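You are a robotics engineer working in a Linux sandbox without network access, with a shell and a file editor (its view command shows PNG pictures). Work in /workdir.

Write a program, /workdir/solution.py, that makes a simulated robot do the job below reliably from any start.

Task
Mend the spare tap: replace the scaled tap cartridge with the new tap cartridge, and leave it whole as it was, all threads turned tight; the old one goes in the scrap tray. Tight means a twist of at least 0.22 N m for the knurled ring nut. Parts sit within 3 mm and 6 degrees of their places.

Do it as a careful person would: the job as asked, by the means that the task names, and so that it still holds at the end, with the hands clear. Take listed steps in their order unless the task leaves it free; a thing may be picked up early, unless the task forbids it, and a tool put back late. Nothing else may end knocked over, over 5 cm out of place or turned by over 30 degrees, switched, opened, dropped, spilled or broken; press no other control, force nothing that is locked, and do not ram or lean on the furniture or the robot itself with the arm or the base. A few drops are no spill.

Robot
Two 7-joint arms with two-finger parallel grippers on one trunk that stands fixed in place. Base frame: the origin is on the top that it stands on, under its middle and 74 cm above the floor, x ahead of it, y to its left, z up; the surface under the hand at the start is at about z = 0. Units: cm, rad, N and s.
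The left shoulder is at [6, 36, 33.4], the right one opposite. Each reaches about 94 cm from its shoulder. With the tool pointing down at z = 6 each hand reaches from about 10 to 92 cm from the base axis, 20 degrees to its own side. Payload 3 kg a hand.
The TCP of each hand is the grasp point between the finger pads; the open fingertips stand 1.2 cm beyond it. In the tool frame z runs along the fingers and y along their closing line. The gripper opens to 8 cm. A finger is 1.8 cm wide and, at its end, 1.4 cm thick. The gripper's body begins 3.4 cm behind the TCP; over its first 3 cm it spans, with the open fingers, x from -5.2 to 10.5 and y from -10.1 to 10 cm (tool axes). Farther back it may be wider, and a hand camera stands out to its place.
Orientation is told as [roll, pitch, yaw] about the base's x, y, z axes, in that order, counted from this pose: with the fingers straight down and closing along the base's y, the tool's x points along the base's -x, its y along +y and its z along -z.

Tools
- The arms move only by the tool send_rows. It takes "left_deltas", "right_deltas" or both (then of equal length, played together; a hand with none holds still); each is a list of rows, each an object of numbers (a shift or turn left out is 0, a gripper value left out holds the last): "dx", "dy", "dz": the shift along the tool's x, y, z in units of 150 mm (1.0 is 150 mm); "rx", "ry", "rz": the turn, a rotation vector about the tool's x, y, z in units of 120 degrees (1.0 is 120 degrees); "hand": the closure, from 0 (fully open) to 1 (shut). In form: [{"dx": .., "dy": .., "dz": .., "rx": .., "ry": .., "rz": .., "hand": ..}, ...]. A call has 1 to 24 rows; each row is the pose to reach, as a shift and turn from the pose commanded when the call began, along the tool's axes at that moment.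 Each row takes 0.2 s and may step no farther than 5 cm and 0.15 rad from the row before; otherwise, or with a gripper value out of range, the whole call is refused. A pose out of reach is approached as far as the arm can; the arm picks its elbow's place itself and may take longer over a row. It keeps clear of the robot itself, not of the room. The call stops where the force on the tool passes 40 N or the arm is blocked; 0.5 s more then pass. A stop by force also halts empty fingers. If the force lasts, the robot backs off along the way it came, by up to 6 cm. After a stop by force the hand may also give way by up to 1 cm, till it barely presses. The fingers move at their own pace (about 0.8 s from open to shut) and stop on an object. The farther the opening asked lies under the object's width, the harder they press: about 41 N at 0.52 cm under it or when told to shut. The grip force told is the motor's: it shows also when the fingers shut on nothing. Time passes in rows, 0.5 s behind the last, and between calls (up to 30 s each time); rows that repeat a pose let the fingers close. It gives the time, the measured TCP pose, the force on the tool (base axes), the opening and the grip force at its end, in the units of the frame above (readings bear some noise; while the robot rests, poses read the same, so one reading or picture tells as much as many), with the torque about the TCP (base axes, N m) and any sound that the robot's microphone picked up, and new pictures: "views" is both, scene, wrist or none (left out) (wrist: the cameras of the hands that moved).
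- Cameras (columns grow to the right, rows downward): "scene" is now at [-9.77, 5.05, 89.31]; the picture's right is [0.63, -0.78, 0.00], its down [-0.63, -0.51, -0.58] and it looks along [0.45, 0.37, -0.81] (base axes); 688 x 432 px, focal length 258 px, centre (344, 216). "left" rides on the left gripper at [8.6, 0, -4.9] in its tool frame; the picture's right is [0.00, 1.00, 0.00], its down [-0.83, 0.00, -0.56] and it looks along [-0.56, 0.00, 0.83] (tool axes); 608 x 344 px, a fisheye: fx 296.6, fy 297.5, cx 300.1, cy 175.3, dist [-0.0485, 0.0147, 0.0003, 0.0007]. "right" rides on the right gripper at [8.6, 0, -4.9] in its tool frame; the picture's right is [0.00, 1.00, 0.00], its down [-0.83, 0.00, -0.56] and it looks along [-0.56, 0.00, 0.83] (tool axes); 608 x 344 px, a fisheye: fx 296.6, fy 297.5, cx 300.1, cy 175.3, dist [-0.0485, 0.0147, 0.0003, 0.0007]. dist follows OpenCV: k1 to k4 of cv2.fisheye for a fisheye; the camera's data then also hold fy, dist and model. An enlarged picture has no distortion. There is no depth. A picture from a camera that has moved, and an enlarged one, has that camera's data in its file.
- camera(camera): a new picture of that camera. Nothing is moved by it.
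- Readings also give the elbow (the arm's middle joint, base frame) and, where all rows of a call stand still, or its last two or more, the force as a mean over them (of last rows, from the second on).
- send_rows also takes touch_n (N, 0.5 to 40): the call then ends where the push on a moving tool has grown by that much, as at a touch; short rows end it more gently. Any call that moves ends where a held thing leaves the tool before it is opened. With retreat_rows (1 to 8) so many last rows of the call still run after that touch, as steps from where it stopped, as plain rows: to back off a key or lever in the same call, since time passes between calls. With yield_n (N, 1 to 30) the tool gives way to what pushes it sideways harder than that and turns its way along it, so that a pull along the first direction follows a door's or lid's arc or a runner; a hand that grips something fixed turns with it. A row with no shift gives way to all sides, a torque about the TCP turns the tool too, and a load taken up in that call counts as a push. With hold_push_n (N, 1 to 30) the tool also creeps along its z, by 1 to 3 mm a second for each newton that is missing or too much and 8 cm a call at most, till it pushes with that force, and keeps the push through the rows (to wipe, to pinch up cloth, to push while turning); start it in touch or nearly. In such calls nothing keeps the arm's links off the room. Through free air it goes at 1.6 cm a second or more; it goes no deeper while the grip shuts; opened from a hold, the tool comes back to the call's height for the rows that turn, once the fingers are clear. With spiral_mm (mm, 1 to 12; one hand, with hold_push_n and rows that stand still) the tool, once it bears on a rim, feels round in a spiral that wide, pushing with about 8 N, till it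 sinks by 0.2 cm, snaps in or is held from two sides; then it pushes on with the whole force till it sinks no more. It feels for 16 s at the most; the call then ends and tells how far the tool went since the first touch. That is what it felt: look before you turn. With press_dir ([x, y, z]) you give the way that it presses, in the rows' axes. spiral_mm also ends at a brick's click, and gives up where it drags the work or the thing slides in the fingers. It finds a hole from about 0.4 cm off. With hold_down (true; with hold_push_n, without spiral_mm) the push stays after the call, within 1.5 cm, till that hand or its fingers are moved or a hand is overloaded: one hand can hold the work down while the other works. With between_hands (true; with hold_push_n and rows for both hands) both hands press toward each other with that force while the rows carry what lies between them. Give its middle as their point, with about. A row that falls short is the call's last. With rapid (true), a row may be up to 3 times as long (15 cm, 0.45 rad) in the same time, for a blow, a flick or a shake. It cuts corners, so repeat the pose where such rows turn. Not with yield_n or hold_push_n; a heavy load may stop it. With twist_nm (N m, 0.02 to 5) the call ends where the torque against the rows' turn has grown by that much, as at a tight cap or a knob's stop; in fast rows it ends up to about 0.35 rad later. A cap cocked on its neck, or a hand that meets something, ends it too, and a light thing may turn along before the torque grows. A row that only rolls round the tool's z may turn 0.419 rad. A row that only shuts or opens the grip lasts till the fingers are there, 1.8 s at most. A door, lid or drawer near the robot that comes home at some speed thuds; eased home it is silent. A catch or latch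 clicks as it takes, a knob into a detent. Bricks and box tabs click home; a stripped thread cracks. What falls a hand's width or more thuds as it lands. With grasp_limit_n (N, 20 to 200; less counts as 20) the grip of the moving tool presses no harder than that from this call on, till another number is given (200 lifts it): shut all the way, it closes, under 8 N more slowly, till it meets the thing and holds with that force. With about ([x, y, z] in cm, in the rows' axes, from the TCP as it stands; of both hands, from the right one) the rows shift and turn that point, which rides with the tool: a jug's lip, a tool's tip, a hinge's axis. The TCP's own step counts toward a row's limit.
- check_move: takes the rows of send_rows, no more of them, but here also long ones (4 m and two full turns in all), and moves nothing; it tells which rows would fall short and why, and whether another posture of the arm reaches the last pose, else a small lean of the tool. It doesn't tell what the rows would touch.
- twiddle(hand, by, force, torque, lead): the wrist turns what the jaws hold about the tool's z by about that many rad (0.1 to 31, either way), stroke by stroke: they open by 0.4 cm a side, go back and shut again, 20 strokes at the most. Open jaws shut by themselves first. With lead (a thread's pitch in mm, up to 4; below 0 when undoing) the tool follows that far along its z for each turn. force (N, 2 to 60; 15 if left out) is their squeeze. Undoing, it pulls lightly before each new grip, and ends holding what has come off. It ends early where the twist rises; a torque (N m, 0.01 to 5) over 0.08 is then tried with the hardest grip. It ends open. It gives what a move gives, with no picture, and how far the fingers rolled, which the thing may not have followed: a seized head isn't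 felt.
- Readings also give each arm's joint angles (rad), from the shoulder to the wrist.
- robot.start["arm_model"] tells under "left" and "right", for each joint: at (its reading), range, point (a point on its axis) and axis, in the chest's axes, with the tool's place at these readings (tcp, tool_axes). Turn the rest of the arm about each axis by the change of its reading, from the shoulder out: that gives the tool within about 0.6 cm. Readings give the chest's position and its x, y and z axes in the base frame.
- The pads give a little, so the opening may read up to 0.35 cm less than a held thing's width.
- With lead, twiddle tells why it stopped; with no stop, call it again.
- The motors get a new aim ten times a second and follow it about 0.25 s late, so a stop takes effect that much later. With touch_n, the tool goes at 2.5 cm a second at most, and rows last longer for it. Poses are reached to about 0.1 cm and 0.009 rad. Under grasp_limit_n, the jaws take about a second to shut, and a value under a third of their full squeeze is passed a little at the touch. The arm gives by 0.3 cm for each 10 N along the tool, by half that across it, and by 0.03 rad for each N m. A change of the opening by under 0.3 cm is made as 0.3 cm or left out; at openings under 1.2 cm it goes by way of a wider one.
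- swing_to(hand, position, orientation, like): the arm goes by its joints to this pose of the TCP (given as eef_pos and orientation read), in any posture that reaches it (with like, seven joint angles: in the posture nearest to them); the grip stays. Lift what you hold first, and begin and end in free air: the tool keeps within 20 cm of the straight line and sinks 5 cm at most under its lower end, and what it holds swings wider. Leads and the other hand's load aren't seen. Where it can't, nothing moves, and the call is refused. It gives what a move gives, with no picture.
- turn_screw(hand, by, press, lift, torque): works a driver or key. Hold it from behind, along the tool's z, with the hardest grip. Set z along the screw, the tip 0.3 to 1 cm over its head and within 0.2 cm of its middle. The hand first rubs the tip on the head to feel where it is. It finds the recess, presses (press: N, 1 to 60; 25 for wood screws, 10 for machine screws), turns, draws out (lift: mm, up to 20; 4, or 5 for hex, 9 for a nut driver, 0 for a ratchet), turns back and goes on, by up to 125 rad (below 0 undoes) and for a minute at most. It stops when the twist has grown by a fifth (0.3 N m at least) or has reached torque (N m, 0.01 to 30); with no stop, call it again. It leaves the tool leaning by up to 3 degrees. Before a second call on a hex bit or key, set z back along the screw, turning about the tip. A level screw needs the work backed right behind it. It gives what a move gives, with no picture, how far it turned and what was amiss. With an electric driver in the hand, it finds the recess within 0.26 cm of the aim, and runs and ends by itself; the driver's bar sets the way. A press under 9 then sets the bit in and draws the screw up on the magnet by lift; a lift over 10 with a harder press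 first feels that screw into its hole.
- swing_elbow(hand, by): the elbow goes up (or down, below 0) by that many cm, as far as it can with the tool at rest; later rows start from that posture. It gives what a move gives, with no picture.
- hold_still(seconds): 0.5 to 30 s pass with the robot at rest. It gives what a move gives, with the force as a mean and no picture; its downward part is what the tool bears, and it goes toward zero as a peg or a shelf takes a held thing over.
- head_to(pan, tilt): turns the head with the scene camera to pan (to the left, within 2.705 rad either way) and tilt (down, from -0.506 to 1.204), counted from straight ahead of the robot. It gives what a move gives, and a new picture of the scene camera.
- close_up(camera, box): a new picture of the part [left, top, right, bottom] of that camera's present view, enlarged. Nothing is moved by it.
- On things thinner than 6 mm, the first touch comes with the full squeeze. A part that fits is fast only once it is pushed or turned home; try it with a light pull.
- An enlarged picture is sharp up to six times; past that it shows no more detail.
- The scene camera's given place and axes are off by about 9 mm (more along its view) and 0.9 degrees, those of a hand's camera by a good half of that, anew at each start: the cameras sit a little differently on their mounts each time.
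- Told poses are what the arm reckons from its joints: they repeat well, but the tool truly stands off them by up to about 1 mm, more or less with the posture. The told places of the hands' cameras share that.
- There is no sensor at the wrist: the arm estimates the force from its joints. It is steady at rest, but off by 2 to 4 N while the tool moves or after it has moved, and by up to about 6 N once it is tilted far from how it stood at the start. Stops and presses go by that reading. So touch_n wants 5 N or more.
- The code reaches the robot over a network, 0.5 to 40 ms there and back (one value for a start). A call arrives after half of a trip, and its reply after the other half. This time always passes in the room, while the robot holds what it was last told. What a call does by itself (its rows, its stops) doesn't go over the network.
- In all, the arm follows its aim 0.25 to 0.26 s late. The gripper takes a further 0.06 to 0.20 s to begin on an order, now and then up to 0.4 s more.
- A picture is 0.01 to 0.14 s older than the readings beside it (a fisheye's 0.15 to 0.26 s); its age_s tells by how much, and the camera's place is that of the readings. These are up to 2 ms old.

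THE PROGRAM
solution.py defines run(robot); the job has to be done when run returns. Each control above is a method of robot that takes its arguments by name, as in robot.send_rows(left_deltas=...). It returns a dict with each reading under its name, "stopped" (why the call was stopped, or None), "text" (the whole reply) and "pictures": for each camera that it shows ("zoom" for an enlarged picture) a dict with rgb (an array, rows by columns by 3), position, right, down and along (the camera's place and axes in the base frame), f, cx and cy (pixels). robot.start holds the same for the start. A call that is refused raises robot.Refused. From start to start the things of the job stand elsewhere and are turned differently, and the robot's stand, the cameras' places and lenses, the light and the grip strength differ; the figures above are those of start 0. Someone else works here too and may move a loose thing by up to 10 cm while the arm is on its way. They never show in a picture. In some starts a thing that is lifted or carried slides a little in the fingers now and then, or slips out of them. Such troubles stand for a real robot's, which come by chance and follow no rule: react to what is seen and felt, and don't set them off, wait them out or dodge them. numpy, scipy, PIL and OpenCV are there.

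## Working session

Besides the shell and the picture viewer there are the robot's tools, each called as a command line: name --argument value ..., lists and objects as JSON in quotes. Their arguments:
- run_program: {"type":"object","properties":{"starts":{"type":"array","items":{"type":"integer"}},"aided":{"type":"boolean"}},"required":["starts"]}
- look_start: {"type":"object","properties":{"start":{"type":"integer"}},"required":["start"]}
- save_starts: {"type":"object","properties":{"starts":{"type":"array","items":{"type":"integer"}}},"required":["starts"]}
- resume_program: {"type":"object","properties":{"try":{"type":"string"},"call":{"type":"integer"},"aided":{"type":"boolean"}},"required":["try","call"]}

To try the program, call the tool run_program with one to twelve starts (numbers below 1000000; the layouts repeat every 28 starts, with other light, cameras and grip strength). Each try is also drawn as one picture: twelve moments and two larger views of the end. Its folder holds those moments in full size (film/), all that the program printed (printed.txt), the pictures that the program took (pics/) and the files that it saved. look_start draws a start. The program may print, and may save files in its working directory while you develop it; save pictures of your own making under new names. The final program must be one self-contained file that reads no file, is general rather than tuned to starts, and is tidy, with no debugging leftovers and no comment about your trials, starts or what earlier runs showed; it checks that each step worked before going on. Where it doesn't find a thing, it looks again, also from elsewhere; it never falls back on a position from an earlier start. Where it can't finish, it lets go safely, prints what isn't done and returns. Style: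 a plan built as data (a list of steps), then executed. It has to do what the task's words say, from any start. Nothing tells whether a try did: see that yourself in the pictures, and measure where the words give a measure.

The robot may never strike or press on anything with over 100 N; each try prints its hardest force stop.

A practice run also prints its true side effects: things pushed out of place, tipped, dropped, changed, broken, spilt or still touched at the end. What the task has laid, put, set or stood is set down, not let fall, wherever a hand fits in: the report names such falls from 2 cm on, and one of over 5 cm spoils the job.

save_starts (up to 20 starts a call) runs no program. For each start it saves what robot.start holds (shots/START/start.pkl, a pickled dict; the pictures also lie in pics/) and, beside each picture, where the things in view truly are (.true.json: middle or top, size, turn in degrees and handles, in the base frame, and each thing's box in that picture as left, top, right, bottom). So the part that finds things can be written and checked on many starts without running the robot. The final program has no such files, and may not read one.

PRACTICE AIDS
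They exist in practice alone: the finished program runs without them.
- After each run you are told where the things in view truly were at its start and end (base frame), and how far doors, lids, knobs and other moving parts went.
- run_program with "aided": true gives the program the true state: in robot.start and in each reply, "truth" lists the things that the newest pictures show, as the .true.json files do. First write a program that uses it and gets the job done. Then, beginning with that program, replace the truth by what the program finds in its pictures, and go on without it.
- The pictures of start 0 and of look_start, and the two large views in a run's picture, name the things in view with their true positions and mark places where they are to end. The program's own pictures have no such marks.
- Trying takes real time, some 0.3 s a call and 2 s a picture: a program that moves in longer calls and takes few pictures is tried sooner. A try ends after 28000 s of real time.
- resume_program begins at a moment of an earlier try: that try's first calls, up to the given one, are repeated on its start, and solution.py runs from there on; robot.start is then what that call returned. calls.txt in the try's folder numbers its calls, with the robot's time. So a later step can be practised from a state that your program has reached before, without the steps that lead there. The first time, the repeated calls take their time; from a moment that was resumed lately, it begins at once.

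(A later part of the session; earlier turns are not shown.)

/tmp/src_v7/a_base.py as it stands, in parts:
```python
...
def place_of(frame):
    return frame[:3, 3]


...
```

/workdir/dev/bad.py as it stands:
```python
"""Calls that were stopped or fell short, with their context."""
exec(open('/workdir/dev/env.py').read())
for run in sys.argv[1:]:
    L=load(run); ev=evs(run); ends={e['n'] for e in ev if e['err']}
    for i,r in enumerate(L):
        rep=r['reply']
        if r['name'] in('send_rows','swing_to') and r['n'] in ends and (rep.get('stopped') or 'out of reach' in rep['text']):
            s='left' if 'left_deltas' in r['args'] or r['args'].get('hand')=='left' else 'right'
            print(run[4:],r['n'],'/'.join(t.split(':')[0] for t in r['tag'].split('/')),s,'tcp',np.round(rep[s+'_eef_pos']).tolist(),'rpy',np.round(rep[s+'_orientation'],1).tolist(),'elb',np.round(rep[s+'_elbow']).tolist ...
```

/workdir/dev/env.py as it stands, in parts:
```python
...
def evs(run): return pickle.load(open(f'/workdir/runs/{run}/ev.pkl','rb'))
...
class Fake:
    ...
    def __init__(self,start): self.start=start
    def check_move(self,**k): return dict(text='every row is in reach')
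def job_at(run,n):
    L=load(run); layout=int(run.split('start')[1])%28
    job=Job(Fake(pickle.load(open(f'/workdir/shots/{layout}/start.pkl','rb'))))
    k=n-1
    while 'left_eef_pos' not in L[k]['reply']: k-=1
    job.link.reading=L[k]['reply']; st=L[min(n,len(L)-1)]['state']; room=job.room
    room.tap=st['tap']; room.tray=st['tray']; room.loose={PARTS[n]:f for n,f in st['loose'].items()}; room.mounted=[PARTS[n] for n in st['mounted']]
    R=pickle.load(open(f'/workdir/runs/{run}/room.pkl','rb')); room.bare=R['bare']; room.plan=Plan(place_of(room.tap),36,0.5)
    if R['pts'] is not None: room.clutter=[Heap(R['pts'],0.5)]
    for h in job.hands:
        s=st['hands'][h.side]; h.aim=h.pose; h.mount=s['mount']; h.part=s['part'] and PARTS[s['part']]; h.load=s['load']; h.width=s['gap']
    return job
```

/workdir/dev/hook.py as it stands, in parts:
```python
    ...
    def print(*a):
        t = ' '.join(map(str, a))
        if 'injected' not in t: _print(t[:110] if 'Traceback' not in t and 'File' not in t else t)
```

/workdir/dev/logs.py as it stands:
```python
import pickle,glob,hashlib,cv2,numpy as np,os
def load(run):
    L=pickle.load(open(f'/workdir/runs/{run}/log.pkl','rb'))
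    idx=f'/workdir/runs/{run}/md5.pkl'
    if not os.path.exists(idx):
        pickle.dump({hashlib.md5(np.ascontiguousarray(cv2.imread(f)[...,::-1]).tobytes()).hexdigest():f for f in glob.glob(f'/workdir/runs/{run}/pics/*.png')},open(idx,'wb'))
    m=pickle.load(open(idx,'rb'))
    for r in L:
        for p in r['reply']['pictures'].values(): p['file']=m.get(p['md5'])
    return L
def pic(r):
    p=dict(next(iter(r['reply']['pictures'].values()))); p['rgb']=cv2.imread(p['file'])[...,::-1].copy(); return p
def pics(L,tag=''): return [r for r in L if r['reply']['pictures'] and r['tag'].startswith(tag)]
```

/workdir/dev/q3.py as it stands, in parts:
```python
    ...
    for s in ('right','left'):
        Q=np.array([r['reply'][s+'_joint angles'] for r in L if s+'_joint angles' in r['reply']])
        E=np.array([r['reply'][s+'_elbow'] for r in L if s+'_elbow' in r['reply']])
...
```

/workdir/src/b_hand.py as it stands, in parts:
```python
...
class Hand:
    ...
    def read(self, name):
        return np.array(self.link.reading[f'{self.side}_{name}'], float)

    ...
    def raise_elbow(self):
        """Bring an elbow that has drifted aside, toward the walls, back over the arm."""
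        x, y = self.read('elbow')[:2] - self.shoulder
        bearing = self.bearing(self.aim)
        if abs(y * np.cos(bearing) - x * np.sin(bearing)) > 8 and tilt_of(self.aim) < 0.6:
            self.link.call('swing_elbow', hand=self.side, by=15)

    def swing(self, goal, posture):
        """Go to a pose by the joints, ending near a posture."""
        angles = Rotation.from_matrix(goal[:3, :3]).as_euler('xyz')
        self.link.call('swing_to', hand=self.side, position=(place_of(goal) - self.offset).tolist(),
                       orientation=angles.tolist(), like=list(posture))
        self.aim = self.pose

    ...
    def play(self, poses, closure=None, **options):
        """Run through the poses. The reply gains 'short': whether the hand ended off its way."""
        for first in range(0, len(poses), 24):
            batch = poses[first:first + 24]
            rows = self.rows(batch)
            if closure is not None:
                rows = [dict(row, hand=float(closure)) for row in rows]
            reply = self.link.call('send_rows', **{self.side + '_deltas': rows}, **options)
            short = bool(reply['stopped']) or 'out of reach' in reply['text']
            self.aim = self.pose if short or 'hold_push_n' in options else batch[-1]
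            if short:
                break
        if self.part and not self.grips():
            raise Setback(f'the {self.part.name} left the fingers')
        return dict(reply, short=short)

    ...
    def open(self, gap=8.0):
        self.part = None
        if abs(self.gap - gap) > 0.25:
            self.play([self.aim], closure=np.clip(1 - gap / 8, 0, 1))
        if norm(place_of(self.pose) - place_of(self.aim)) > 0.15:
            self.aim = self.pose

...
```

run_program --starts '[77,78,79,80,81,82,83,92,101,104,86,87]' --aided true

```text
start 77: the program ran to its end; ended at 414 s after 329 calls; force stops 0; side effects: none; picture: runs/035_start77/film.png
truly, at the start (base frame, cm): new tap cartridge middle [26.6, 29.0, 4.2], turned -82.0 degrees; tap handle middle [35.5, 23.9, 15.0], turned -90.0 degrees; dome cover middle [35.5, 20.5, 12.3], turned -90.0 degrees; scrap tray top [32.8, 7.1, 0.4], turned -29.0 degrees; leaflet middle [67.9, -34.5, 13.3], turned -90.0 degrees; filter housing middle [39.1, 64.0, 6.9], turned -90.0 degrees; rail bow middle [52.4, -36.0, 7.5], turned -90.0 degrees; filter housing middle [30.3, 64.0, 6.9], turned -90.0 degrees; filter housing middle [21.5, 64.0, 6.9], turned -90.0 degrees; pump unit middle [52.5, -14.5, 7.6], turned -90.0 degrees; long drilled block middle [52.5, -36.0, 1.7], turned -90.0 degrees; leaflet middle [59.9, 28.6, 13.3], turned -110.0 degrees; turned pump stand middle [52.5, -14.5, 5.0], turned -90.0 degrees; housing seal middle [43.0, 75.7, 0.4], turned -90.0 degrees
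truly, at the end (base frame, cm): new tap cartridge middle [35.3, 20.4, 10.8], turned -90.0 degrees; tap handle middle [35.6, 23.8, 15.0], turned -91.0 degrees; dome cover middle [35.5, 20.5, 12.3], turned -75.0 degrees; scaled tap cartridge middle [32.6, 6.8, 4.6], turned -59.0 degrees; scrap tray top [32.8, 7.1, 0.4], turned -29.0 degrees; pump unit middle [52.5, -14.5, 7.6], turned -90.0 degrees; turned pump stand middle [52.5, -14.5, 5.0], turned -90.0 degrees; soap flask middle [43.5, -16.5, 5.6], turned -90.0 degrees; rail bow middle [52.4, -36.0, 7.5], turned -90.0 degrees; filter housing middle [30.3, 64.0, 6.9], turned -90.0 degrees; filter housing middle [21.5, 64.0, 6.9], turned -90.0 degrees; filter housing middle [39.1, 64.0, 6.9], turned -90.0 degrees; pump collar middle [35.0, -18.0, 1.0], turned -90.0 degrees
The tap is mended.
real 670

start 78: the program ran to its end; ended at 493 s after 406 calls; force stops 0; side effects: none; picture: runs/035_start78/film.png
truly, at the start (base frame, cm): new tap cartridge middle [26.0, 41.9, 4.2], turned 21.0 degrees; tap handle middle [30.5, 33.9, 15.0], turned -90.0 degrees; dome cover middle [30.5, 30.5, 12.3], turned -90.0 degrees; scrap tray top [31.8, 13.7, 0.4], turned -14.0 degrees; pump unit middle [47.5, -4.5, 7.6], turned -90.0 degrees; leaflet middle [54.8, 22.3, 13.3], turned -91.0 degrees; turned pump stand middle [47.5, -4.5, 5.0], turned -90.0 degrees; soap flask middle [38.5, -6.5, 5.6], turned -90.0 degrees; scrap tray middle [31.8, 13.7, 1.1], turned -14.0 degrees; rail bow middle [47.4, -26.0, 7.5], turned -90.0 degrees; filter housing middle [34.1, 74.0, 6.9], turned -90.0 degrees; pump collar middle [30.0, -8.0, 1.0], turned -90.0 degrees; brush pot middle [23.5, 2.0, 2.4],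 turned -90.0 degrees
truly, at the end (base frame, cm): new tap cartridge middle [30.3, 30.5, 10.8], turned -90.0 degrees; tap handle middle [30.5, 33.8, 15.0], turned -90.0 degrees; dome cover middle [30.5, 30.5, 12.3], turned -133.0 degrees; scaled tap cartridge middle [31.7, 13.4, 4.6], turned -90.0 degrees; scrap tray top [31.8, 13.7, 0.4], turned -14.0 degrees; pump unit middle [47.5, -4.5, 7.6], turned -90.0 degrees; rail bow middle [47.4, -26.0, 7.5], turned -90.0 degrees; turned pump stand middle [47.5, -4.5, 5.0], turned -90.0 degrees; leaflet middle [62.9, -24.5, 13.3], turned -90.0 degrees; soap flask middle [38.5, -6.5, 5.6], turned -90.0 degrees; filter housing middle [34.1, 74.0, 6.9], turned -90.0 degrees; filter housing middle [25.3, 74.0, 6.9], turned -90.0 degrees; long drilled block middle [47.5, -26.0, 1.7], turned -90.0 degrees; filter housing middle [16.5, 74.0, 6.9], turned -90.0 degrees; caddy base middle [35.6, -24.5, 2.7], turned -90.0 degrees
The tap is mended.
real 735

start 79: the program ran to its end; ended at 481 s after 372 calls; force stops 0; side effects: none; picture: runs/035_start79/film.png
truly, at the start (base frame, cm): new tap cartridge middle [28.1, 46.2, 4.2], turned -149.0 degrees; tap handle middle [30.5, 33.9, 15.0], turned -90.0 degrees; dome cover middle [30.5, 30.5, 12.3], turned -90.0 degrees; scrap tray top [22.9, 16.1, 0.4], turned 6.0 degrees; pump unit middle [47.5, -4.5, 7.6], turned -90.0 degrees; turned pump stand middle [47.5, -4.5, 5.0], turned -90.0 degrees; soap flask middle [38.5, -6.5, 5.6], turned -90.0 degrees; filter housing middle [34.1, 74.0, 6.9], turned -90.0 degrees; rail bow middle [47.4, -26.0, 7.5], turned -90.0 degrees; leaflet middle [58.8, 29.9, 13.3], turned -98.0 degrees; filter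 housing middle [25.3, 74.0, 6.9], turned -90.0 degrees; pump collar middle [30.0, -8.0, 1.0], turned -90.0 degrees; leaflet middle [62.9, -24.5, 13.3], turned -90.0 degrees; brush pot middle [23.5, 2.0, 2.4], turned -90.0 degrees
truly, at the end (base frame, cm): new tap cartridge middle [30.3, 30.5, 10.8], turned -90.0 degrees; tap handle middle [30.5, 33.9, 15.0], turned -90.0 degrees; dome cover middle [30.5, 30.5, 12.3], turned -15.0 degrees; scaled tap cartridge middle [22.5, 16.0, 4.6], turned -90.0 degrees; scrap tray top [22.9, 16.1, 0.4], turned 6.0 degrees; pump unit middle [47.5, -4.5, 7.6], turned -90.0 degrees; rail bow middle [47.4, -26.0, 7.5], turned -90.0 degrees; turned pump stand middle [47.5, -4.5, 5.0], turned -90.0 degrees; leaflet middle [62.9, -24.5, 13.3], turned -90.0 degrees; soap flask middle [38.5, -6.5, 5.6], turned -90.0 degrees; filter housing middle [34.1, 74.0, 6.9], turned -90.0 degrees; filter housing middle [25.3, 74.0, 6.9], turned -90.0 degrees; long drilled block middle [47.5, -26.0, 1.7], turned -90.0 degrees; filter housing middle [16.5, 74.0, 6.9], turned -90.0 degrees; caddy base middle [35.6, -24.5, 2.7], turned -90.0 degrees
The tap is mended.
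real 713

start 80: the program ran to its end; ended at 466 s after 379 calls; force stops 0; side effects: none; picture: runs/035_start80/film.png
truly, at the start (base frame, cm): new tap cartridge middle [29.4, 43.0, 4.2], turned -71.0 degrees; tap handle middle [35.5, 33.9, 15.0], turned -90.0 degrees; dome cover middle [35.5, 30.5, 12.3], turned -90.0 degrees; scrap tray top [27.6, 17.8, 0.4], turned -28.0 degrees; pump unit middle [52.5, -4.5, 7.6], turned -90.0 degrees; turned pump stand middle [52.5, -4.5, 5.0], turned -90.0 degrees; soap flask middle [43.5, -6.5, 5.6], turned -90.0 degrees; filter housing middle [39.1, 74.0, 6.9], turned -90.0 degrees; leaflet middle [54.2, 39.7, 13.3], turned -100.0 degrees; filter housing middle [30.3, 74.0, 6.9], turned -90.0 degrees; filter housing middle [21.5, 74.0, 6.9], turned -90.0 degrees; brush pot middle [28.5, 2.0, 2.4], turned -90.0 degrees; pump collar middle [35.0, -8.0, 1.0], turned -90.0 degrees; rail bow middle [52.4, -26.0, 7.5], turned -90.0 degrees
truly, at the end (base frame, cm): new tap cartridge middle [35.3, 30.5, 10.8], turned -89.0 degrees; tap handle middle [35.5, 33.9, 15.0], turned -90.0 degrees; dome cover middle [35.5, 30.5, 12.3], turned -158.0 degrees; scaled tap cartridge middle [27.4, 17.7, 4.6], turned -90.0 degrees; scrap tray top [27.6, 17.8, 0.4], turned -28.0 degrees; pump unit middle [52.5, -4.5, 7.6], turned -90.0 degrees; rail bow middle [52.4, -26.0, 7.5], turned -90.0 degrees; soap flask middle [43.5, -6.5, 5.6], turned -90.0 degrees; turned pump stand middle [52.5, -4.5, 5.0], turned -90.0 degrees; leaflet middle [67.9, -24.5, 13.3], turned -90.0 degrees; filter housing middle [30.3, 74.0, 6.9], turned -90.0 degrees; filter housing middle [21.5, 74.0, 6.9], turned -90.0 degrees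; filter housing middle [39.1, 74.0, 6.9], turned -90.0 degrees; long drilled block middle [52.5, -26.0, 1.7], turned -90.0 degrees; caddy base middle [40.6, -24.5, 2.7], turned -90.0 degrees; pump collar middle [35.0, -8.0, 1.0], turned -90.0 degrees
The tap is mended.
real 718

start 81: the program ran to its end; ended at 459 s after 367 calls; force stops 0; side effects: none; picture: runs/035_start81/film.png
truly, at the start (base frame, cm): new tap cartridge middle [25.4, 55.2, 4.2], turned -154.0 degrees; tap handle middle [35.5, 38.9, 15.0], turned -90.0 degrees; dome cover middle [35.5, 35.5, 12.3], turned -90.0 degrees; scrap tray top [29.3, 19.3, 0.4], turned -34.0 degrees; pump unit middle [52.5, 0.5, 7.6], turned -90.0 degrees; turned pump stand middle [52.5, 0.5, 5.0], turned -90.0 degrees; rail bow middle [52.4, -21.0, 7.5], turned -90.0 degrees; leaflet middle [58.6, 35.1, 13.3], turned -108.0 degrees; soap flask middle [43.5, -1.5, 5.6], turned -90.0 degrees; leaflet middle [67.9, -19.5, 13.3], turned -90.0 degrees
truly, at the end (base frame, cm): new tap cartridge middle [35.4, 35.5, 10.8], turned -89.0 degrees; tap handle middle [35.5, 38.8, 15.0], turned -89.0 degrees; dome cover middle [35.5, 35.5, 12.3], turned -38.0 degrees; scaled tap cartridge middle [28.9, 19.3, 4.6], turned -90.0 degrees; scrap tray top [29.3, 19.3, 0.4], turned -34.0 degrees; rail bow middle [52.4, -21.0, 7.5], turned -90.0 degrees; pump unit middle [52.5, 0.5, 7.6], turned -90.0 degrees; soap flask middle [43.5, -1.5, 5.6], turned -90.0 degrees; leaflet middle [67.9, -19.5, 13.3], turned -90.0 degrees; turned pump stand middle [52.5, 0.5, 5.0], turned -90.0 degrees; long drilled block middle [52.5, -21.0, 1.7], turned -90.0 degrees; caddy base middle [40.6, -19.5,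 2.7], turned -90.0 degrees; filter housing middle [30.3, 79.0, 6.9], turned -90.0 degrees; pump collar middle [35.0, -3.0, 1.0], turned -90.0 degrees; filter housing middle [21.5, 79.0, 6.9], turned -90.0 degrees; filter housing middle [39.1, 79.0, 6.9], turned -90.0 degrees
The tap is mended.
real 671

start 82: the program ran to its end; ended at 462 s after 375 calls; force stops 0; side effects: none; picture: runs/035_start82/film.png
truly, at the start (base frame, cm): new tap cartridge middle [23.3, 32.3, 4.2], turned -142.0 degrees; tap handle middle [35.5, 33.9, 15.0], turned -90.0 degrees; dome cover middle [35.5, 30.5, 12.3], turned -90.0 degrees; scrap tray top [25.0, 15.1, 0.4], turned -32.0 degrees; pump unit middle [52.5, -4.5, 7.6], turned -90.0 degrees; turned pump stand middle [52.5, -4.5, 5.0], turned -90.0 degrees; leaflet middle [55.8, 28.1, 13.3], turned -73.0 degrees; soap flask middle [43.5, -6.5, 5.6], turned -90.0 degrees; rail bow middle [52.4, -26.0, 7.5], turned -90.0 degrees; leaflet middle [67.9, -24.5, 13.3], turned -90.0 degrees; filter housing middle [39.1, 74.0, 6.9], turned -90.0 degrees; filter housing middle [30.3, 74.0, 6.9], turned -90.0 degrees; pump collar middle [35.0, -8.0, 1.0], turned -90.0 degrees
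truly, at the end (base frame, cm): new tap cartridge middle [35.4, 30.6, 10.8], turned -91.0 degrees; tap handle middle [35.6, 33.9, 15.0], turned -91.0 degrees; dome cover middle [35.5, 30.5, 12.3], turned -132.0 degrees; scaled tap cartridge middle [25.0, 14.9, 4.6], turned -90.0 degrees; scrap tray top [25.0, 15.1, 0.4], turned -32.0 degrees; pump unit middle [52.5, -4.5, 7.6], turned -90.0 degrees; rail bow middle [52.4, -26.0, 7.5], turned -90.0 degrees; soap flask middle [43.5, -6.5, 5.6], turned -90.0 degrees; turned pump stand middle [52.5, -4.5, 5.0], turned -90.0 degrees; leaflet middle [67.9, -24.5, 13.3], turned -90.0 degrees; filter housing middle [30.3, 74.0, 6.9], turned -90.0 degrees; filter housing middle [21.5, 74.0, 6.9], turned -90.0 degrees; filter housing middle [39.1, 74.0, 6.9], turned -90.0 degrees; long drilled block middle [52.5, -26.0, 1.7], turned -90.0 degrees; caddy base middle [40.6, -24.5, 2.7], turned -90.0 degrees; pump collar middle [35.0, -8.0, 1.0], turned -90.0 degrees
screw the ring nut on tight: the ring nut left the fingers
The tap is mended.
real 710

start 83: the program ran to its end; ended at 456 s after 357 calls; force stops 0; side effects: none; picture: runs/035_start83/film.png
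truly, at the start (base frame, cm): new tap cartridge middle [22.6, 35.4, 4.2], turned 108.0 degrees; tap handle middle [30.5, 28.9, 15.0], turned -90.0 degrees; dome cover middle [30.5, 25.5, 12.3], turned -90.0 degrees; scrap tray top [12.5, 14.2, 0.4], turned 4.0 degrees; pump unit middle [47.5, -9.5, 7.6], turned -90.0 degrees; turned pump stand middle [47.5, -9.5, 5.0], turned -90.0 degrees; leaflet middle [52.0, 33.0, 13.3], turned -79.0 degrees; soap flask middle [38.5, -11.5, 5.6], turned -90.0 degrees; filter housing middle [34.1, 69.0, 6.9], turned -90.0 degrees; filter housing middle [25.3, 69.0, 6.9], turned -90.0 degrees; brush pot middle [23.5, -3.0, 2.4], turned -90.0 degrees
truly, at the end (base frame, cm): new tap cartridge middle [30.3, 25.5, 10.8], turned -90.0 degrees; tap handle middle [30.5, 28.9, 15.0], turned -90.0 degrees; dome cover middle [30.5, 25.5, 12.3], turned -166.0 degrees; scaled tap cartridge middle [12.6, 14.4, 4.6], turned -90.0 degrees; scrap tray top [12.5, 14.2, 0.4], turned 4.0 degrees; pump unit middle [47.5, -9.5, 7.6], turned -90.0 degrees; rail bow middle [47.4, -31.0, 7.5], turned -90.0 degrees; turned pump stand middle [47.5, -9.5, 5.0], turned -90.0 degrees; soap flask middle [38.5, -11.5, 5.6], turned -90.0 degrees; leaflet middle [62.9, -29.5, 13.3], turned -90.0 degrees; filter housing middle [34.1, 69.0, 6.9], turned -90.0 degrees; filter housing middle [25.3, 69.0, 6.9], turned -90.0 degrees; filter housing middle [16.5, 69.0, 6.9], turned -90.0 degrees
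The tap is mended.
real 661

start 92: the program ran to its end; ended at 771 s after 663 calls; force stops 1, the hardest at 40 N; side effects: none; picture: runs/035_start92/film.png
truly, at the start (base frame, cm): new tap cartridge middle [23.8, 47.6, 4.2], turned -50.0 degrees; tap handle middle [35.5, 38.9, 15.0], turned -90.0 degrees; dome cover middle [35.5, 35.5, 12.3], turned -90.0 degrees; scrap tray top [32.7, 17.1, 0.4], turned 7.0 degrees; pump unit middle [52.5, 0.5, 7.6], turned -90.0 degrees; filter housing middle [39.1, 79.0, 6.9], turned -90.0 degrees; filter housing middle [30.3, 79.0, 6.9], turned -90.0 degrees; filter housing middle [21.5, 79.0, 6.9], turned -90.0 degrees; rail bow middle [52.4, -21.0, 7.5], turned -90.0 degrees; soap flask middle [43.5, -1.5, 5.6], turned -90.0 degrees; turned pump stand middle [52.5, 0.5, 5.0], turned -90.0 degrees; leaflet middle [56.8, 30.9, 13.3], turned -90.0 degrees
truly, at the end (base frame, cm): new tap cartridge middle [35.4, 35.5, 10.8], turned -88.0 degrees; tap handle middle [35.5, 38.8, 15.0], turned -88.0 degrees; dome cover middle [35.5, 35.5, 12.3], turned -105.0 degrees; scaled tap cartridge middle [32.6, 16.9, 4.6], turned -90.0 degrees; scrap tray top [32.7, 17.1, 0.4], turned 7.0 degrees; rail bow middle [52.4, -21.0, 7.5], turned -90.0 degrees; pump unit middle [52.5, 0.5, 7.6], turned -90.0 degrees; soap flask middle [43.5, -1.5, 5.6], turned -90.0 degrees; leaflet middle [67.9, -19.5, 13.3], turned -90.0 degrees; turned pump stand middle [52.5, 0.5, 5.0], turned -90.0 degrees; long drilled block middle [52.5, -21.0, 1.7], turned -90.0 degrees; caddy base middle [40.6, -19.5, 2.7], turned -90.0 degrees; filter housing middle [30.3, 79.0, 6.9], turned -90.0 degrees; pump collar middle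 [35.0, -3.0, 1.0], turned -90.0 degrees; filter housing middle [21.5, 79.0, 6.9], turned -90.0 degrees; filter housing middle [39.1, 79.0, 6.9], turned -90.0 degrees
put the new cartridge in: the right hand was held up: out of reach
put the new cartridge in: the right hand finds no way
screw the ring nut on tight: the ring nut left the fingers
screw the ring nut on tight: the right hand was held up: stopped in row 13 (right hand): the arm was blocked (upper arm on something outside); the commanded pose is now the measured one
screw the ring nut on tight: the right hand was held up: stopped in row 5 (right hand): the arm was blocked (upper arm on something outside); the commanded pose is now the measured one
screw the ring nut on tight: the left hand was held up: stopped in row 1 (left hand): the arm was blocked (arm near the other arm); the commanded pose is now the measured one
The tap is mended.
real 1115

start 101: the program ran to its end; ended at 493 s after 372 calls; force stops 0; side effects: none; picture: runs/035_start101/film.png
truly, at the start (base frame, cm): new tap cartridge middle [40.4, 59.6, 4.2], turned -153.0 degrees; tap handle middle [35.5, 38.9, 15.0], turned -90.0 degrees; dome cover middle [35.5, 35.5, 12.3], turned -90.0 degrees; scrap tray top [29.4, 21.1, 0.4], turned -31.0 degrees; pump unit middle [52.5, 0.5, 7.6], turned -90.0 degrees; soap flask middle [43.5, -1.5, 5.6], turned -90.0 degrees; turned pump stand middle [52.5, 0.5, 5.0], turned -90.0 degrees; rail bow middle [52.4, -21.0, 7.5], turned -90.0 degrees; pump collar middle [35.0, -3.0, 1.0], turned -90.0 degrees; brush pot middle [28.5, 7.0, 2.4], turned -90.0 degrees; leaflet middle [58.5, 32.1, 13.3], turned -100.0 degrees; leaflet middle [67.9, -19.5, 13.3], turned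 -90.0 degrees; pump head middle [27.0, -3.8, 1.1], turned -90.0 degrees; caddy base middle [40.6, -19.5, 2.7], turned -90.0 degrees; scrap tray middle [29.4, 21.1, 1.1], turned -31.0 degrees; long drilled block middle [52.5, -21.0, 1.7], turned -90.0 degrees
truly, at the end (base frame, cm): new tap cartridge middle [35.3, 35.5, 10.8], turned -90.0 degrees; tap handle middle [35.4, 38.8, 15.0], turned -90.0 degrees; dome cover middle [35.5, 35.5, 12.3], turned -131.0 degrees; scaled tap cartridge middle [29.0, 21.0, 4.6], turned -90.0 degrees; scrap tray top [29.4, 21.1, 0.4], turned -31.0 degrees; rail bow middle [52.4, -21.0, 7.5], turned -90.0 degrees; pump unit middle [52.5, 0.5, 7.6], turned -90.0 degrees; soap flask middle [43.5, -1.5, 5.6], turned -90.0 degrees; leaflet middle [67.9, -19.5, 13.3], turned -90.0 degrees; turned pump stand middle [52.5, 0.5, 5.0], turned -90.0 degrees; long drilled block middle [52.5, -21.0, 1.7], turned -90.0 degrees; caddy base middle [40.6, -19.5, 2.7], turned -90.0 degrees; filter housing middle [30.3, 79.0, 6.9], turned -90.0 degrees; pump collar middle [35.0, -3.0, 1.0], turned -90.0 degrees; filter housing middle [21.5, 79.0, 6.9], turned -90.0 degrees; filter housing middle [39.1, 79.0, 6.9], turned -90.0 degrees
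The tap is mended.
real 722

start 104: the program ran to its end; ended at 416 s after 333 calls; force stops 0; side effects: none; picture: runs/035_start104/film.png
truly, at the start (base frame, cm): new tap cartridge middle [23.5, 38.5, 4.2], turned -17.0 degrees; tap handle middle [35.5, 28.9, 15.0], turned -90.0 degrees; dome cover middle [35.5, 25.5, 12.3], turned -90.0 degrees; scrap tray top [23.8, 14.9, 0.4], turned 14.0 degrees; pump unit middle [52.5, -9.5, 7.6], turned -90.0 degrees; leaflet middle [56.9, 27.9, 13.3], turned -94.0 degrees; turned pump stand middle [52.5, -9.5, 5.0], turned -90.0 degrees; soap flask middle [43.5, -11.5, 5.6], turned -90.0 degrees
truly, at the end (base frame, cm): new tap cartridge middle [35.4, 25.5, 10.8], turned -89.0 degrees; tap handle middle [35.5, 28.8, 15.0], turned -90.0 degrees; dome cover middle [35.5, 25.5, 12.3], turned -52.0 degrees; scaled tap cartridge middle [23.9, 14.8, 4.6], turned -90.0 degrees; scrap tray top [23.8, 14.9, 0.4], turned 14.0 degrees; pump unit middle [52.5, -9.5, 7.6], turned -90.0 degrees; rail bow middle [52.4, -31.0, 7.5], turned -90.0 degrees; soap flask middle [43.5, -11.5, 5.6], turned -90.0 degrees; turned pump stand middle [52.5, -9.5, 5.0], turned -90.0 degrees; filter housing middle [30.3, 69.0, 6.9], turned -90.0 degrees; filter housing middle [21.5, 69.0, 6.9], turned -90.0 degrees; filter housing middle [39.1, 69.0, 6.9], turned -90.0 degrees; leaflet middle [67.9, -29.5, 13.3], turned -90.0 degrees; pump collar middle [35.0, -13.0, 1.0], turned -90.0 degrees
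The tap is mended.
real 638

start 86: the program ran to its end; ended at 541 s after 565 calls; force stops 0; side effects: none; picture: runs/035_start86/film.png
truly, at the start (base frame, cm): new tap cartridge middle [24.4, 41.7, 4.2], turned -99.0 degrees; tap handle middle [35.5, 28.9, 15.0], turned -90.0 degrees; dome cover middle [35.5, 25.5, 12.3], turned -90.0 degrees; scrap tray top [20.5, 28.4, 0.4], turned -90.0 degrees; pump unit middle [52.5, -9.5, 7.6], turned -90.0 degrees; filter housing middle [39.1, 69.0, 6.9], turned -90.0 degrees; turned pump stand middle [52.5, -9.5, 5.0], turned -90.0 degrees; filter housing middle [30.3, 69.0, 6.9], turned -90.0 degrees; soap flask middle [43.5, -11.5, 5.6], turned -90.0 degrees; leaflet middle [54.8, 26.4, 13.3], turned -82.0 degrees; leaflet middle [67.9, -29.5, 13.3], turned -90.0 degrees; filter housing middle [21.5, 69.0, 6.9], turned -90.0 degrees; rail bow middle [52.4, -31.0, 7.5], turned -90.0 degrees
truly, at the end (base frame, cm): new tap cartridge middle [35.3, 25.5, 10.8], turned -89.0 degrees; tap handle middle [35.5, 28.8, 15.0], turned -90.0 degrees; dome cover middle [35.5, 25.5, 12.3], turned -71.0 degrees; scaled tap cartridge middle [20.4, 28.4, 4.6], turned -60.0 degrees; scrap tray top [20.5, 28.4, 0.4], turned -90.0 degrees; pump unit middle [52.5, -9.5, 7.6], turned -90.0 degrees; rail bow middle [52.4, -31.0, 7.5], turned -90.0 degrees; soap flask middle [43.5, -11.5, 5.6], turned -90.0 degrees; turned pump stand middle [52.5, -9.5, 5.0], turned -90.0 degrees; filter housing middle [30.3, 69.0, 6.9], turned -90.0 degrees; leaflet middle [67.9, -29.5, 13.3], turned -90.0 degrees; filter housing middle [21.5, 69.0, 6.9], turned -90.0 degrees; filter housing middle [39.1, 69.0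, 6.9], turned -90.0 degrees; pump collar middle [35.0, -13.0, 1.0], turned -90.0 degrees
put the new cartridge in: the right hand was held up: out of reach
screw the ring nut on tight: the right hand finds no way
The tap is mended.
real 1000

start 87: the program ran to its end; ended at 411 s after 324 calls; force stops 0; side effects: none; picture: runs/035_start87/film.png
truly, at the start (base frame, cm): new tap cartridge middle [41.3, 35.1, 4.2], turned 161.0 degrees; tap handle middle [35.5, 28.9, 15.0], turned -90.0 degrees; dome cover middle [35.5, 25.5, 12.3], turned -90.0 degrees; scrap tray top [18.7, 13.1, 0.4], turned 30.0 degrees; pump unit middle [52.5, -9.5, 7.6], turned -90.0 degrees; turned pump stand middle [52.5, -9.5, 5.0], turned -90.0 degrees; soap flask middle [43.5, -11.5, 5.6], turned -90.0 degrees; filter housing middle [39.1, 69.0, 6.9], turned -90.0 degrees; leaflet middle [60.4, 34.9, 13.3], turned -89.0 degrees; filter housing middle [30.3, 69.0, 6.9], turned -90.0 degrees; rail bow middle [52.4, -31.0, 7.5], turned -90.0 degrees; brush pot middle [28.5, -3.0, 2.4], turned -90.0 degrees; pump collar middle [35.0, -13.0, 1.0], turned -90.0 degrees; filter housing middle [21.5, 69.0, 6.9], turned -90.0 degrees
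truly, at the end (base frame, cm): new tap cartridge middle [35.3, 25.5, 10.8], turned -90.0 degrees; tap handle middle [35.5, 28.8, 15.0], turned -89.0 degrees; dome cover middle [35.5, 25.5, 12.3], turned -136.0 degrees; scaled tap cartridge middle [18.6, 13.1, 4.6], turned -90.0 degrees; scrap tray top [18.7, 13.1, 0.4], turned 30.0 degrees; pump unit middle [52.5, -9.5, 7.6], turned -90.0 degrees; rail bow middle [52.4, -31.0, 7.5], turned -90.0 degrees; soap flask middle [43.5, -11.5, 5.6], turned -90.0 degrees; turned pump stand middle [52.5, -9.5, 5.0], turned -90.0 degrees; filter housing middle [30.3, 69.0, 6.9], turned -90.0 degrees; filter housing middle [21.5, 69.0, 6.9], turned -90.0 degrees; leaflet middle [67.9, -29.5, 13.3], turned -90.0 degrees; filter housing middle [39.1, 69.0, 6.9], turned -90.0 degrees; pump collar middle [35.0, -13.0, 1.0], turned -90.0 degrees
The tap is mended.
real 601
```

```bash
cd /workdir && cp -r src /tmp/src_v8; python dev/bad.py 035_start92 035_start86 | cut -c1-330; python - <<'E'
exec(open('/workdir/dev/env.py').read())
for run in ('035_start92','035_start86'):
    L=load(run)
    for r in L:
        s=r['reply'].get('stopped') or ''
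        if 'passed its limit' in s: print(run,r['n'],r['tag'],s[:100])
    for e in evs(run):
        if e['err'] and '/' not in e['path']: print(run,e['n0'],e['n'],e['path'],e['err'][:80])
E
```

```text
start92 251 mount/hold/set_aside/travel right tcp [25.0, 44.0, 11.0] rpy [-0.1, -0.4, 1.7] elb [25.0, -10.0, 38.0] q [0.7, 1.3, 1.0, 1.2, -1.2, 0.9, 0.1] F [-1.0, 1.0, -0.0] | .6]
right hand out of reach, approached as far as the arm can: row 3 (row 3: the arm 
start92 333 mount/travel right tcp [15.0, 11.0, 36.0] rpy [0.0, 0.0, -2.9] elb [4.0, -34.0, 66.0] q [1.0, -0.2, 0.4, 2.2, 0.1, 1.1, -2.1] F [-0.0, 1.0, -1.0] | and): the held thing left the tool; the commanded pose is now the measured one
start92 383 mount/hold/take/search/travel right tcp [16.0, -8.0, 26.0] rpy [-0.0, 0.2, 2.3] elb [-2.0, -46.0, 63.0] q [1.1, -0.7, 0.3, 2.8, -0.1, 1.1, -1.0] F [1.0, 1.0, 0.0] | hand): the arm was blocked (upper arm on something outside); the commanded pose is no
start92 447 mount/hold/take/pick/approach/locate/search/travel right tcp [22.0, -1.0, 25.0] rpy [-0.0, 0.0, -2.6] elb [20.0, -45.0, 62.0] q [2.1, -0.6, -1.0, 2.7, -0.6, 1.0, -2.0] F [-0.0, -1.0, -0.0] | and): the arm was blocked (upper arm on something outside); the commanded pose is now
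start92 485 mount/hold/take/pick/approach/travel left tcp [39.0, 24.0, 36.0] rpy [-1.1, 1.0, -2.6] elb [9.0, 28.0, 65.0] q [-0.6, -0.1, 1.4, 2.2, -0.7, 2.0, -1.2] F [0.0, 2.0, -2.0] | nd): the arm was blocked (arm near the other arm); the commanded pose is now the meas
start86 224 mount/hold/take/pick/grip right tcp [25.0, 41.0, 11.0] rpy [0.0, 0.1, -1.7] elb [20.0, -7.0, 40.0] q [0.9, 1.2, 0.7, 1.0, -0.7, 1.1, -3.0] F [0.0, -0.0, 2.0] | 99]
right hand out of reach, approached as far as the arm can: row 2 (row 2: the arm 
035_start92 483 mount:ring nut/hold:right:ring nut/take:ring nut/pick:left:ring nut/approach:left:ring nut/travel:left stopped (right hand): the force on the tool passed its limit at 40 N (the readings are from after th
035_start92 193 251 mount:new cartridge Setback('the right hand was held up: out of reach')
035_start92 254 260 mount:new cartridge Setback('the right hand finds no way')
035_start92 315 333 mount:ring nut Setback('the ring nut left the fingers')
035_start92 336 383 mount:ring nut Setback('the right hand was held up: stopped in row 13 (right hand): the arm was
035_start92 385 447 mount:ring nut Setback('the right hand was held up: stopped in row 5 (right hand): the arm was 
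035_start92 449 485 mount:ring nut Setback('the left hand was held up: stopped in row 1 (left hand): the arm was bl
035_start86 181 224 mount:new cartridge Setback('the right hand was held up: out of reach')
035_start86 414 433 mount:ring nut Setback('the right hand finds no way')
```

```bash
cd /workdir && cat > dev/calls.py <<'E'
"""Moves of a run between two calls."""
exec(open('/workdir/dev/env.py').read())
L=load(sys.argv[1]); lo,hi=int(sys.argv[2]),int(sys.argv[3]); checks=0
for r in L[lo-1:hi]:
    rep=r['reply']
    if r['name']=='check_move':
        checks+=1
        if len(sys.argv)>4 and 'every row' not in rep['text']: print('   check',rep['text'][:int(sys.argv[4])].replace('\n',' '))
    if r['name'] in('send_rows','swing_to','swing_elbow'):
        s='left' if 'left_deltas' in r['args'] or r['args'].get('hand')=='left' else 'right'
        t=rep['text']; i=t.find('out of reach')
        print(r['n'],f'c{checks}' if checks else '',r['name'][:7],'/'.join(t.split(':')[0] for t in r['tag'].split('/')[-2:]),s[0],np.round(rep[s+'_eef_pos']).astype(int).tolist(),np.round(rep[s+'_orientation'],1).tolist(),'e',np.round(rep[s+'_elbow']).astype(int).tolist(),'q',np.round(rep[s+'_joint angles'],1).tolist(),(rep.get('stopped') or '')[:80],t[i+50:i+260].split('\n')[0] if i>0 else ''); checks=0
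E
python dev/calls.py 035_start92 240 262; echo; python dev/calls.py 035_start92 318 392; echo;  python dev/calls.py 035_start92 436 492
```

```text
251 c11 send_ro set_aside/travel r [25, 44, 11] [-0.1, -0.4, 1.7] e [25, -10, 38] q [0.7, 1.3, 1.0, 1.2, -1.2, 0.9, 0.1]  w 3 (row 3: the arm would meet the robot's body; short by 3.4 cm and 0.105 rad)
254  send_ro come_free r [25, 43, 19] [-0.1, -0.4, 1.7] e [26, -11, 42] q [0.7, 1.2, 1.1, 1.2, -1.1, 0.9, 0.1]  
258 c1 swing_e set_aside/travel r [25, 43, 19] [-0.1, -0.4, 1.7] e [17, -9, 48] q [1.1, 0.9, 0.3, 1.3, -0.3, 0.7, -0.2]  w 1
259  send_ro set_aside/travel r [25, 43, 20] [-0.1, -0.4, 1.7] e [17, -10, 49] q [1.1, 0.8, 0.4, 1.3, -0.3, 0.7, -0.2]  w 1 (row 1: the arm would meet the other arm; short by 2.1 cm and 0.0 rad)
260  swing_t set_aside/travel r [50, -10, 42] [0.0, -0.0, 0.4] e [8, -33, 66] q [0.2, -0.2, 0.3, 2.0, 0.0, 1.3, 0.1]  

318  send_ro approach/travel r [15, 11, 10] [-0.0, 0.0, -2.9] e [18, -22, 61] q [0.5, 0.4, 0.8, 2.4, -0.6, 0.5, -1.6]  
321  send_ro pick/grip r [15, 11, 10] [0.0, 0.0, -2.9] e [18, -22, 61] q [0.5, 0.4, 0.8, 2.4, -0.6, 0.5, -1.6]  
322  send_ro pick/grip r [15, 11, 10] [0.0, 0.0, -2.9] e [18, -22, 61] q [0.5, 0.4, 0.8, 2.4, -0.6, 0.5, -1.6]  
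323  send_ro pick/grip r [15, 11, 4] [0.0, 0.0, -2.9] e [20, -19, 57] q [0.7, 0.5, 0.6, 2.4, -0.8, 0.4, -1.5]  
326  send_ro pick/grip r [15, 11, 4] [0.0, 0.0, -2.9] e [20, -19, 57] q [0.7, 0.5, 0.6, 2.4, -0.8, 0.4, -1.5]  
327  send_ro pick/grip r [15, 11, 2] [0.0, 0.0, -2.9] e [21, -17, 56] q [0.7, 0.6, 0.5, 2.4, -0.8, 0.4, -1.4]  
328  send_ro pick/grip r [15, 11, 2] [0.0, -0.0, -2.9] e [21, -17, 56] q [0.7, 0.6, 0.6, 2.3, -0.8, 0.4, -1.4]  
329  send_ro take/pick r [15, 11, 4] [0.0, -0.0, -2.9] e [20, -19, 57] q [0.7, 0.5, 0.6, 2.4, -0.8, 0.4, -1.5]  
332  swing_e mount/travel r [15, 11, 4] [0.0, 0.0, -2.9] e [14, -17, 59] q [1.1, 0.4, 0.2, 2.4, -0.3, 0.3, -1.8]  w 1
333  send_ro mount/travel r [15, 11, 36] [0.0, 0.0, -2.9] e [4, -34, 66] q [1.0, -0.2, 0.4, 2.2, 0.1, 1.1, -2.1] stopped in row 9 (right hand): the held thing left the tool; the commanded pose  
336  send_ro come_free r [15, 11, 36] [0.0, 0.0, -2.9] e [3, -34, 66] q [1.0, -0.2, 0.4, 2.2, 0.1, 1.1, -2.1]  
339 c2 send_ro search/travel r [23, 16, 25] [0.0, -0.0, -2.6] e [10, -26, 64] q [0.9, 0.1, 0.3, 2.2, -0.0, 0.9, -2.4]  
344 c2 send_ro search/travel r [15, 12, 26] [0.2, 0.2, 0.7] e [7, -29, 65] q [0.9, -0.0, 0.4, 2.3, 0.3, 1.0, 0.4]  
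345  send_ro search/travel r [13, 11, 26] [0.0, 0.3, -0.0] e [6, -30, 66] q [0.9, -0.1, 0.4, 2.3, 0.4, 1.0, 1.1]  
350 c2 send_ro search/travel r [15, 9, 26] [0.0, 0.3, 1.6] e [7, -28, 65] q [0.9, -0.0, 0.4, 2.2, -0.0, 1.2, -0.2]  
357 c4 send_ro search/travel r [10, 11, 25] [0.0, 0.0, -3.1] e [5, -31, 66] q [1.0, -0.1, 0.5, 2.4, 0.1, 0.8, -1.7]  
369 c9 send_ro withdraw/travel r [50, -10, 42] [0.0, -0.0, 0.4] e [8, -34, 66] q [0.4, -0.2, 0.1, 2.0, 0.0, 1.3, 0.1]  
378 c8 send_ro search/travel r [14, -9, 26] [-0.0, 0.3, 1.0] e [-4, -43, 64] q [0.9, -0.6, 0.4, 2.8, 0.3, 1.3, -0.0]  
383 c2 send_ro search/travel r [16, -8, 26] [-0.0, 0.2, 2.3] e [-2, -46, 63] q [1.1, -0.7, 0.3, 2.8, -0.1, 1.1, -1.0] stopped in row 13 (right hand): the arm was blocked (upper arm on something outs 
388 c2 send_ro search/travel r [16, 9, 26] [0.0, 0.3, 2.1] e [7, -29, 65] q [1.0, -0.0, 0.4, 2.3, -0.2, 1.2, -0.6]  

440 c4 send_ro search/travel r [10, 11, 25] [-0.0, -0.0, -3.1] e [11, -31, 65] q [2.4, -0.2, -0.9, 2.4, -0.2, 0.8, -1.5]  
447 c4 send_ro search/travel r [22, -1, 25] [-0.0, 0.0, -2.6] e [20, -45, 62] q [2.1, -0.6, -1.0, 2.7, -0.6, 1.0, -2.0] stopped in row 5 (right hand): the arm was blocked (upper arm on something outsi 
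451 c1 swing_e search/travel r [22, -1, 25] [-0.0, 0.0, -2.6] e [10, -42, 65] q [1.6, -0.4, -0.5, 2.7, -0.3, 0.8, -2.3]  w 1
453 c1 send_ro search/travel r [15, 14, 26] [0.0, 0.3, -1.6] e [10, -33, 66] q [2.0, -0.2, -0.6, 2.5, -0.1, 0.5, -3.3]  
458 c2 send_ro search/travel r [17, 11, 26] [-0.0, 0.3, 3.1] e [8, -31, 66] q [1.7, -0.1, -0.3, 2.4, -0.4, 0.9, -1.4]  
463 c2 send_ro search/travel r [15, 3, 25] [-0.0, -0.0, 1.6] e [9, -39, 66] q [1.6, -0.4, -0.3, 2.7, -0.1, 0.8, -0.1]  
467 c1 send_ro withdraw/travel r [50, -10, 42] [-0.0, -0.0, 0.4] e [10, -37, 66] q [1.2, -0.2, -0.6, 2.0, -0.1, 1.3, 0.2]  
472 c4 swing_e approach/travel l [30, 66, 50] [-0.0, 0.0, 0.0] e [-5, 34, 64] q [-0.4, -0.6, -0.3, 2.2, -0.2, 1.5, -0.7]  w 1
475 c2 send_ro approach/travel l [35, 36, 24] [-0.0, -0.0, 1.3] e [-8, 27, 61] q [-0.4, -0.8, 0.4, 3.0, 0.4, 0.9, 1.0]  
476  send_ro approach/travel l [27, 17, 17] [0.1, 0.2, -1.7] e [-19, 25, 51] q [-0.1, -1.0, 1.3, 3.0, 1.0, 1.0, -1.6]  
477  send_ro approach/travel l [20, 1, 10] [-0.3, -0.1, 2.1] e [-8, 23, 60] q [-0.3, -0.5, 1.8, 2.7, 0.5, 0.6, -3.2]  
481 c1 swing_e approach/travel l [20, 1, 10] [-0.3, -0.1, 2.1] e [7, 26, 64] q [-1.0, -0.1, 2.3, 2.7, -0.3, 0.6, -2.6]  w 1
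482  send_ro approach/travel l [20, 1, 36] [-0.3, -0.1, 2.1] e [16, 44, 64] q [-1.1, 0.6, 2.5, 2.4, -0.5, 1.5, -2.5]  
483  swing_t approach/travel l [39, 24, 37] [-1.1, 1.0, -2.5] e [9, 28, 65] q [-0.6, -0.1, 1.4, 2.2, -0.7, 2.0, -1.2] stopped (right hand): the force on the tool passed its limit at 40 N (the readin 
485 c1 send_ro approach/travel l [39, 24, 36] [-1.1, 1.0, -2.6] e [9, 28, 65] q [-0.6, -0.1, 1.4, 2.2, -0.7, 2.0, -1.2] stopped in row 1 (left hand): the arm was blocked (arm near the other arm); the  
488  send_ro come_free l [39, 24, 36] [-1.1, 1.0, -2.6] e [9, 28, 65] q [-0.6, -0.1, 1.4, 2.2, -0.7, 2.0, -1.2]  w 1 (row 1: the arm would meet the other arm; short by 0.9 cm and 0.0 rad)
491 c2 send_ro approach/travel l [19, 2, 10] [-0.3, -0.1, 2.1] e [12, 28, 65] q [0.1, 0.1, 1.1, 2.7, -0.6, 0.6, -2.5]  
```

```bash
cd /workdir && python - <<'E'
exec(open('/workdir/dev/env.py').read())
import glob,os
runs=sorted(os.path.basename(p) for p in glob.glob('/workdir/runs/0[23]*'))
ext={}
for run in runs:
    try: L=load(run)
    except Exception: continue
    tap=None
    for r in L:
        if r.get('state') and r['state']['tap'] is not None: tap=place_of(r['state']['tap'])
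        rep=r['reply']; s=rep.get('stopped') or ''
        if tap is None or 'right_elbow' not in rep: continue
        if 'outside' in s:
            side='left' if '(left hand)' in s else 'right'
            print(run,r['n'],s[s.find('blocked (')+9:s.find(' on some')],side[0],'elbow-tap',np.round(np.array(rep[side+'_elbow'])-tap).tolist(),'tcp',np.round(rep[side+'_eef_pos']).tolist(),r['tag'].split('/')[-2].split(':')[0])
        else:
            for side in('left','right'):
                ext.setdefault(side,[]).append(np.array(rep[side+'_elbow'])-tap)
for side,e in ext.items():
    e=np.array(e); print(side,np.percentile(e,[0,0.1,99.9,100],axis=0).round(0).tolist())
E
```

```text
023_start7 163 forearm r elbow-tap [-28.0, -81.0, 60.0] tcp [34.0, -15.0, 39.0] withdraw
023_start7 165 forearm r elbow-tap [-31.0, -81.0, 60.0] tcp [34.0, -17.0, 40.0] withdraw
029_start0 865 hand l elbow-tap [-2.0, 8.0, 50.0] tcp [65.0, 3.0, 30.0] set_asideTraceback (most recent call last):
  File "<stdin>", line 15, in <module>
IndexError: list index out of range
```

```bash
cd /workdir && cat > dev/walls.py <<'E'
exec(open('/workdir/dev/env.py').read())
import glob,os
runs=sorted(os.path.basename(p) for p in glob.glob('/workdir/runs/0[23]*'))
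ext={}
for run in runs:
    try: L=load(run)
    except Exception: continue
    tap=None
    for r in L:
        if r.get('state') and r['state']['tap'] is not None: tap=place_of(r['state']['tap'])
        rep=r['reply']; s=rep.get('stopped') or ''
        if tap is None or 'right_elbow' not in rep: continue
        if 'outside' in s:
            side='left' if '(left hand)' in s else 'right'
            print(run,r['n'],s[s.find('blocked (')+9:s.find(' on some')],side[0],'elbow',np.round(rep[side+'_elbow']).tolist(),'-tap',np.round(np.array(rep[side+'_elbow'])-tap)[:2].tolist(),'tcp',np.round(rep[side+'_eef_pos']).tolist(),(['']+r['tag'].split('/'))[-2].split(':')[0])
        else:
            for side in('left','right'):
                ext.setdefault(side,[]).append(np.array(rep[side+'_elbow'])-tap)
for side,e in ext.items():
    e=np.array(e); print(side,np.percentile(e,[0,0.1,99.9,100],axis=0).round(0).tolist())
E
python dev/walls.py | tail -32
```

```text
023_start7 163 forearm r elbow [7.0, -55.0, 60.0] -tap [-28.0, -81.0] tcp [34.0, -15.0, 39.0] withdraw
023_start7 165 forearm r elbow [5.0, -55.0, 60.0] -tap [-31.0, -81.0] tcp [34.0, -17.0, 40.0] withdraw
029_start0 865 hand l elbow [34.0, 34.0, 50.0] -tap [-2.0, 8.0] tcp [65.0, 3.0, 30.0] set_aside
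029_start0 866 hand l elbow [34.0, 34.0, 50.0] -tap [-2.0, 8.0] tcp [65.0, 3.0, 30.0] 
029_start0 874 hand l elbow [31.0, 28.0, 53.0] -tap [-4.0, 3.0] tcp [65.0, 3.0, 30.0] 
029_start0 887 hand l elbow [30.0, 29.0, 54.0] -tap [-5.0, 3.0] tcp [65.0, 3.0, 29.0] set_aside
029_start6 652 forearm r elbow [19.0, -57.0, 55.0] -tap [-16.0, -82.0] tcp [19.0, -10.0, 28.0] search
029_start6 970 forearm r elbow [20.0, -57.0, 54.0] -tap [-15.0, -83.0] tcp [14.0, -6.0, 25.0] set_aside
029_start6 973 forearm r elbow [21.0, -56.0, 55.0] -tap [-14.0, -81.0] tcp [14.0, -5.0, 25.0] 
034_start24 1750 forearm r elbow [4.0, -53.0, 61.0] -tap [-32.0, -84.0] tcp [11.0, -10.0, 28.0] withdraw
034_start26 3044 upper arm r elbow [13.0, -51.0, 62.0] -tap [-23.0, -82.0] tcp [10.0, -6.0, 28.0] withdraw
035_start92 383 upper arm r elbow [-2.0, -46.0, 63.0] -tap [-38.0, -82.0] tcp [16.0, -8.0, 26.0] search
035_start92 447 upper arm r elbow [20.0, -45.0, 62.0] -tap [-16.0, -80.0] tcp [22.0, -1.0, 25.0] search
left [[-61.0, -30.0, 34.0], [-53.0, -17.0, 48.0], [-4.0, 28.0, 66.0], [1.0, 37.0, 66.0]]
right [[-49.0, -84.0, 31.0], [-46.0, -80.0, 38.0], [-0.0, -31.0, 66.0], [3.0, -29.0, 66.0]]
```

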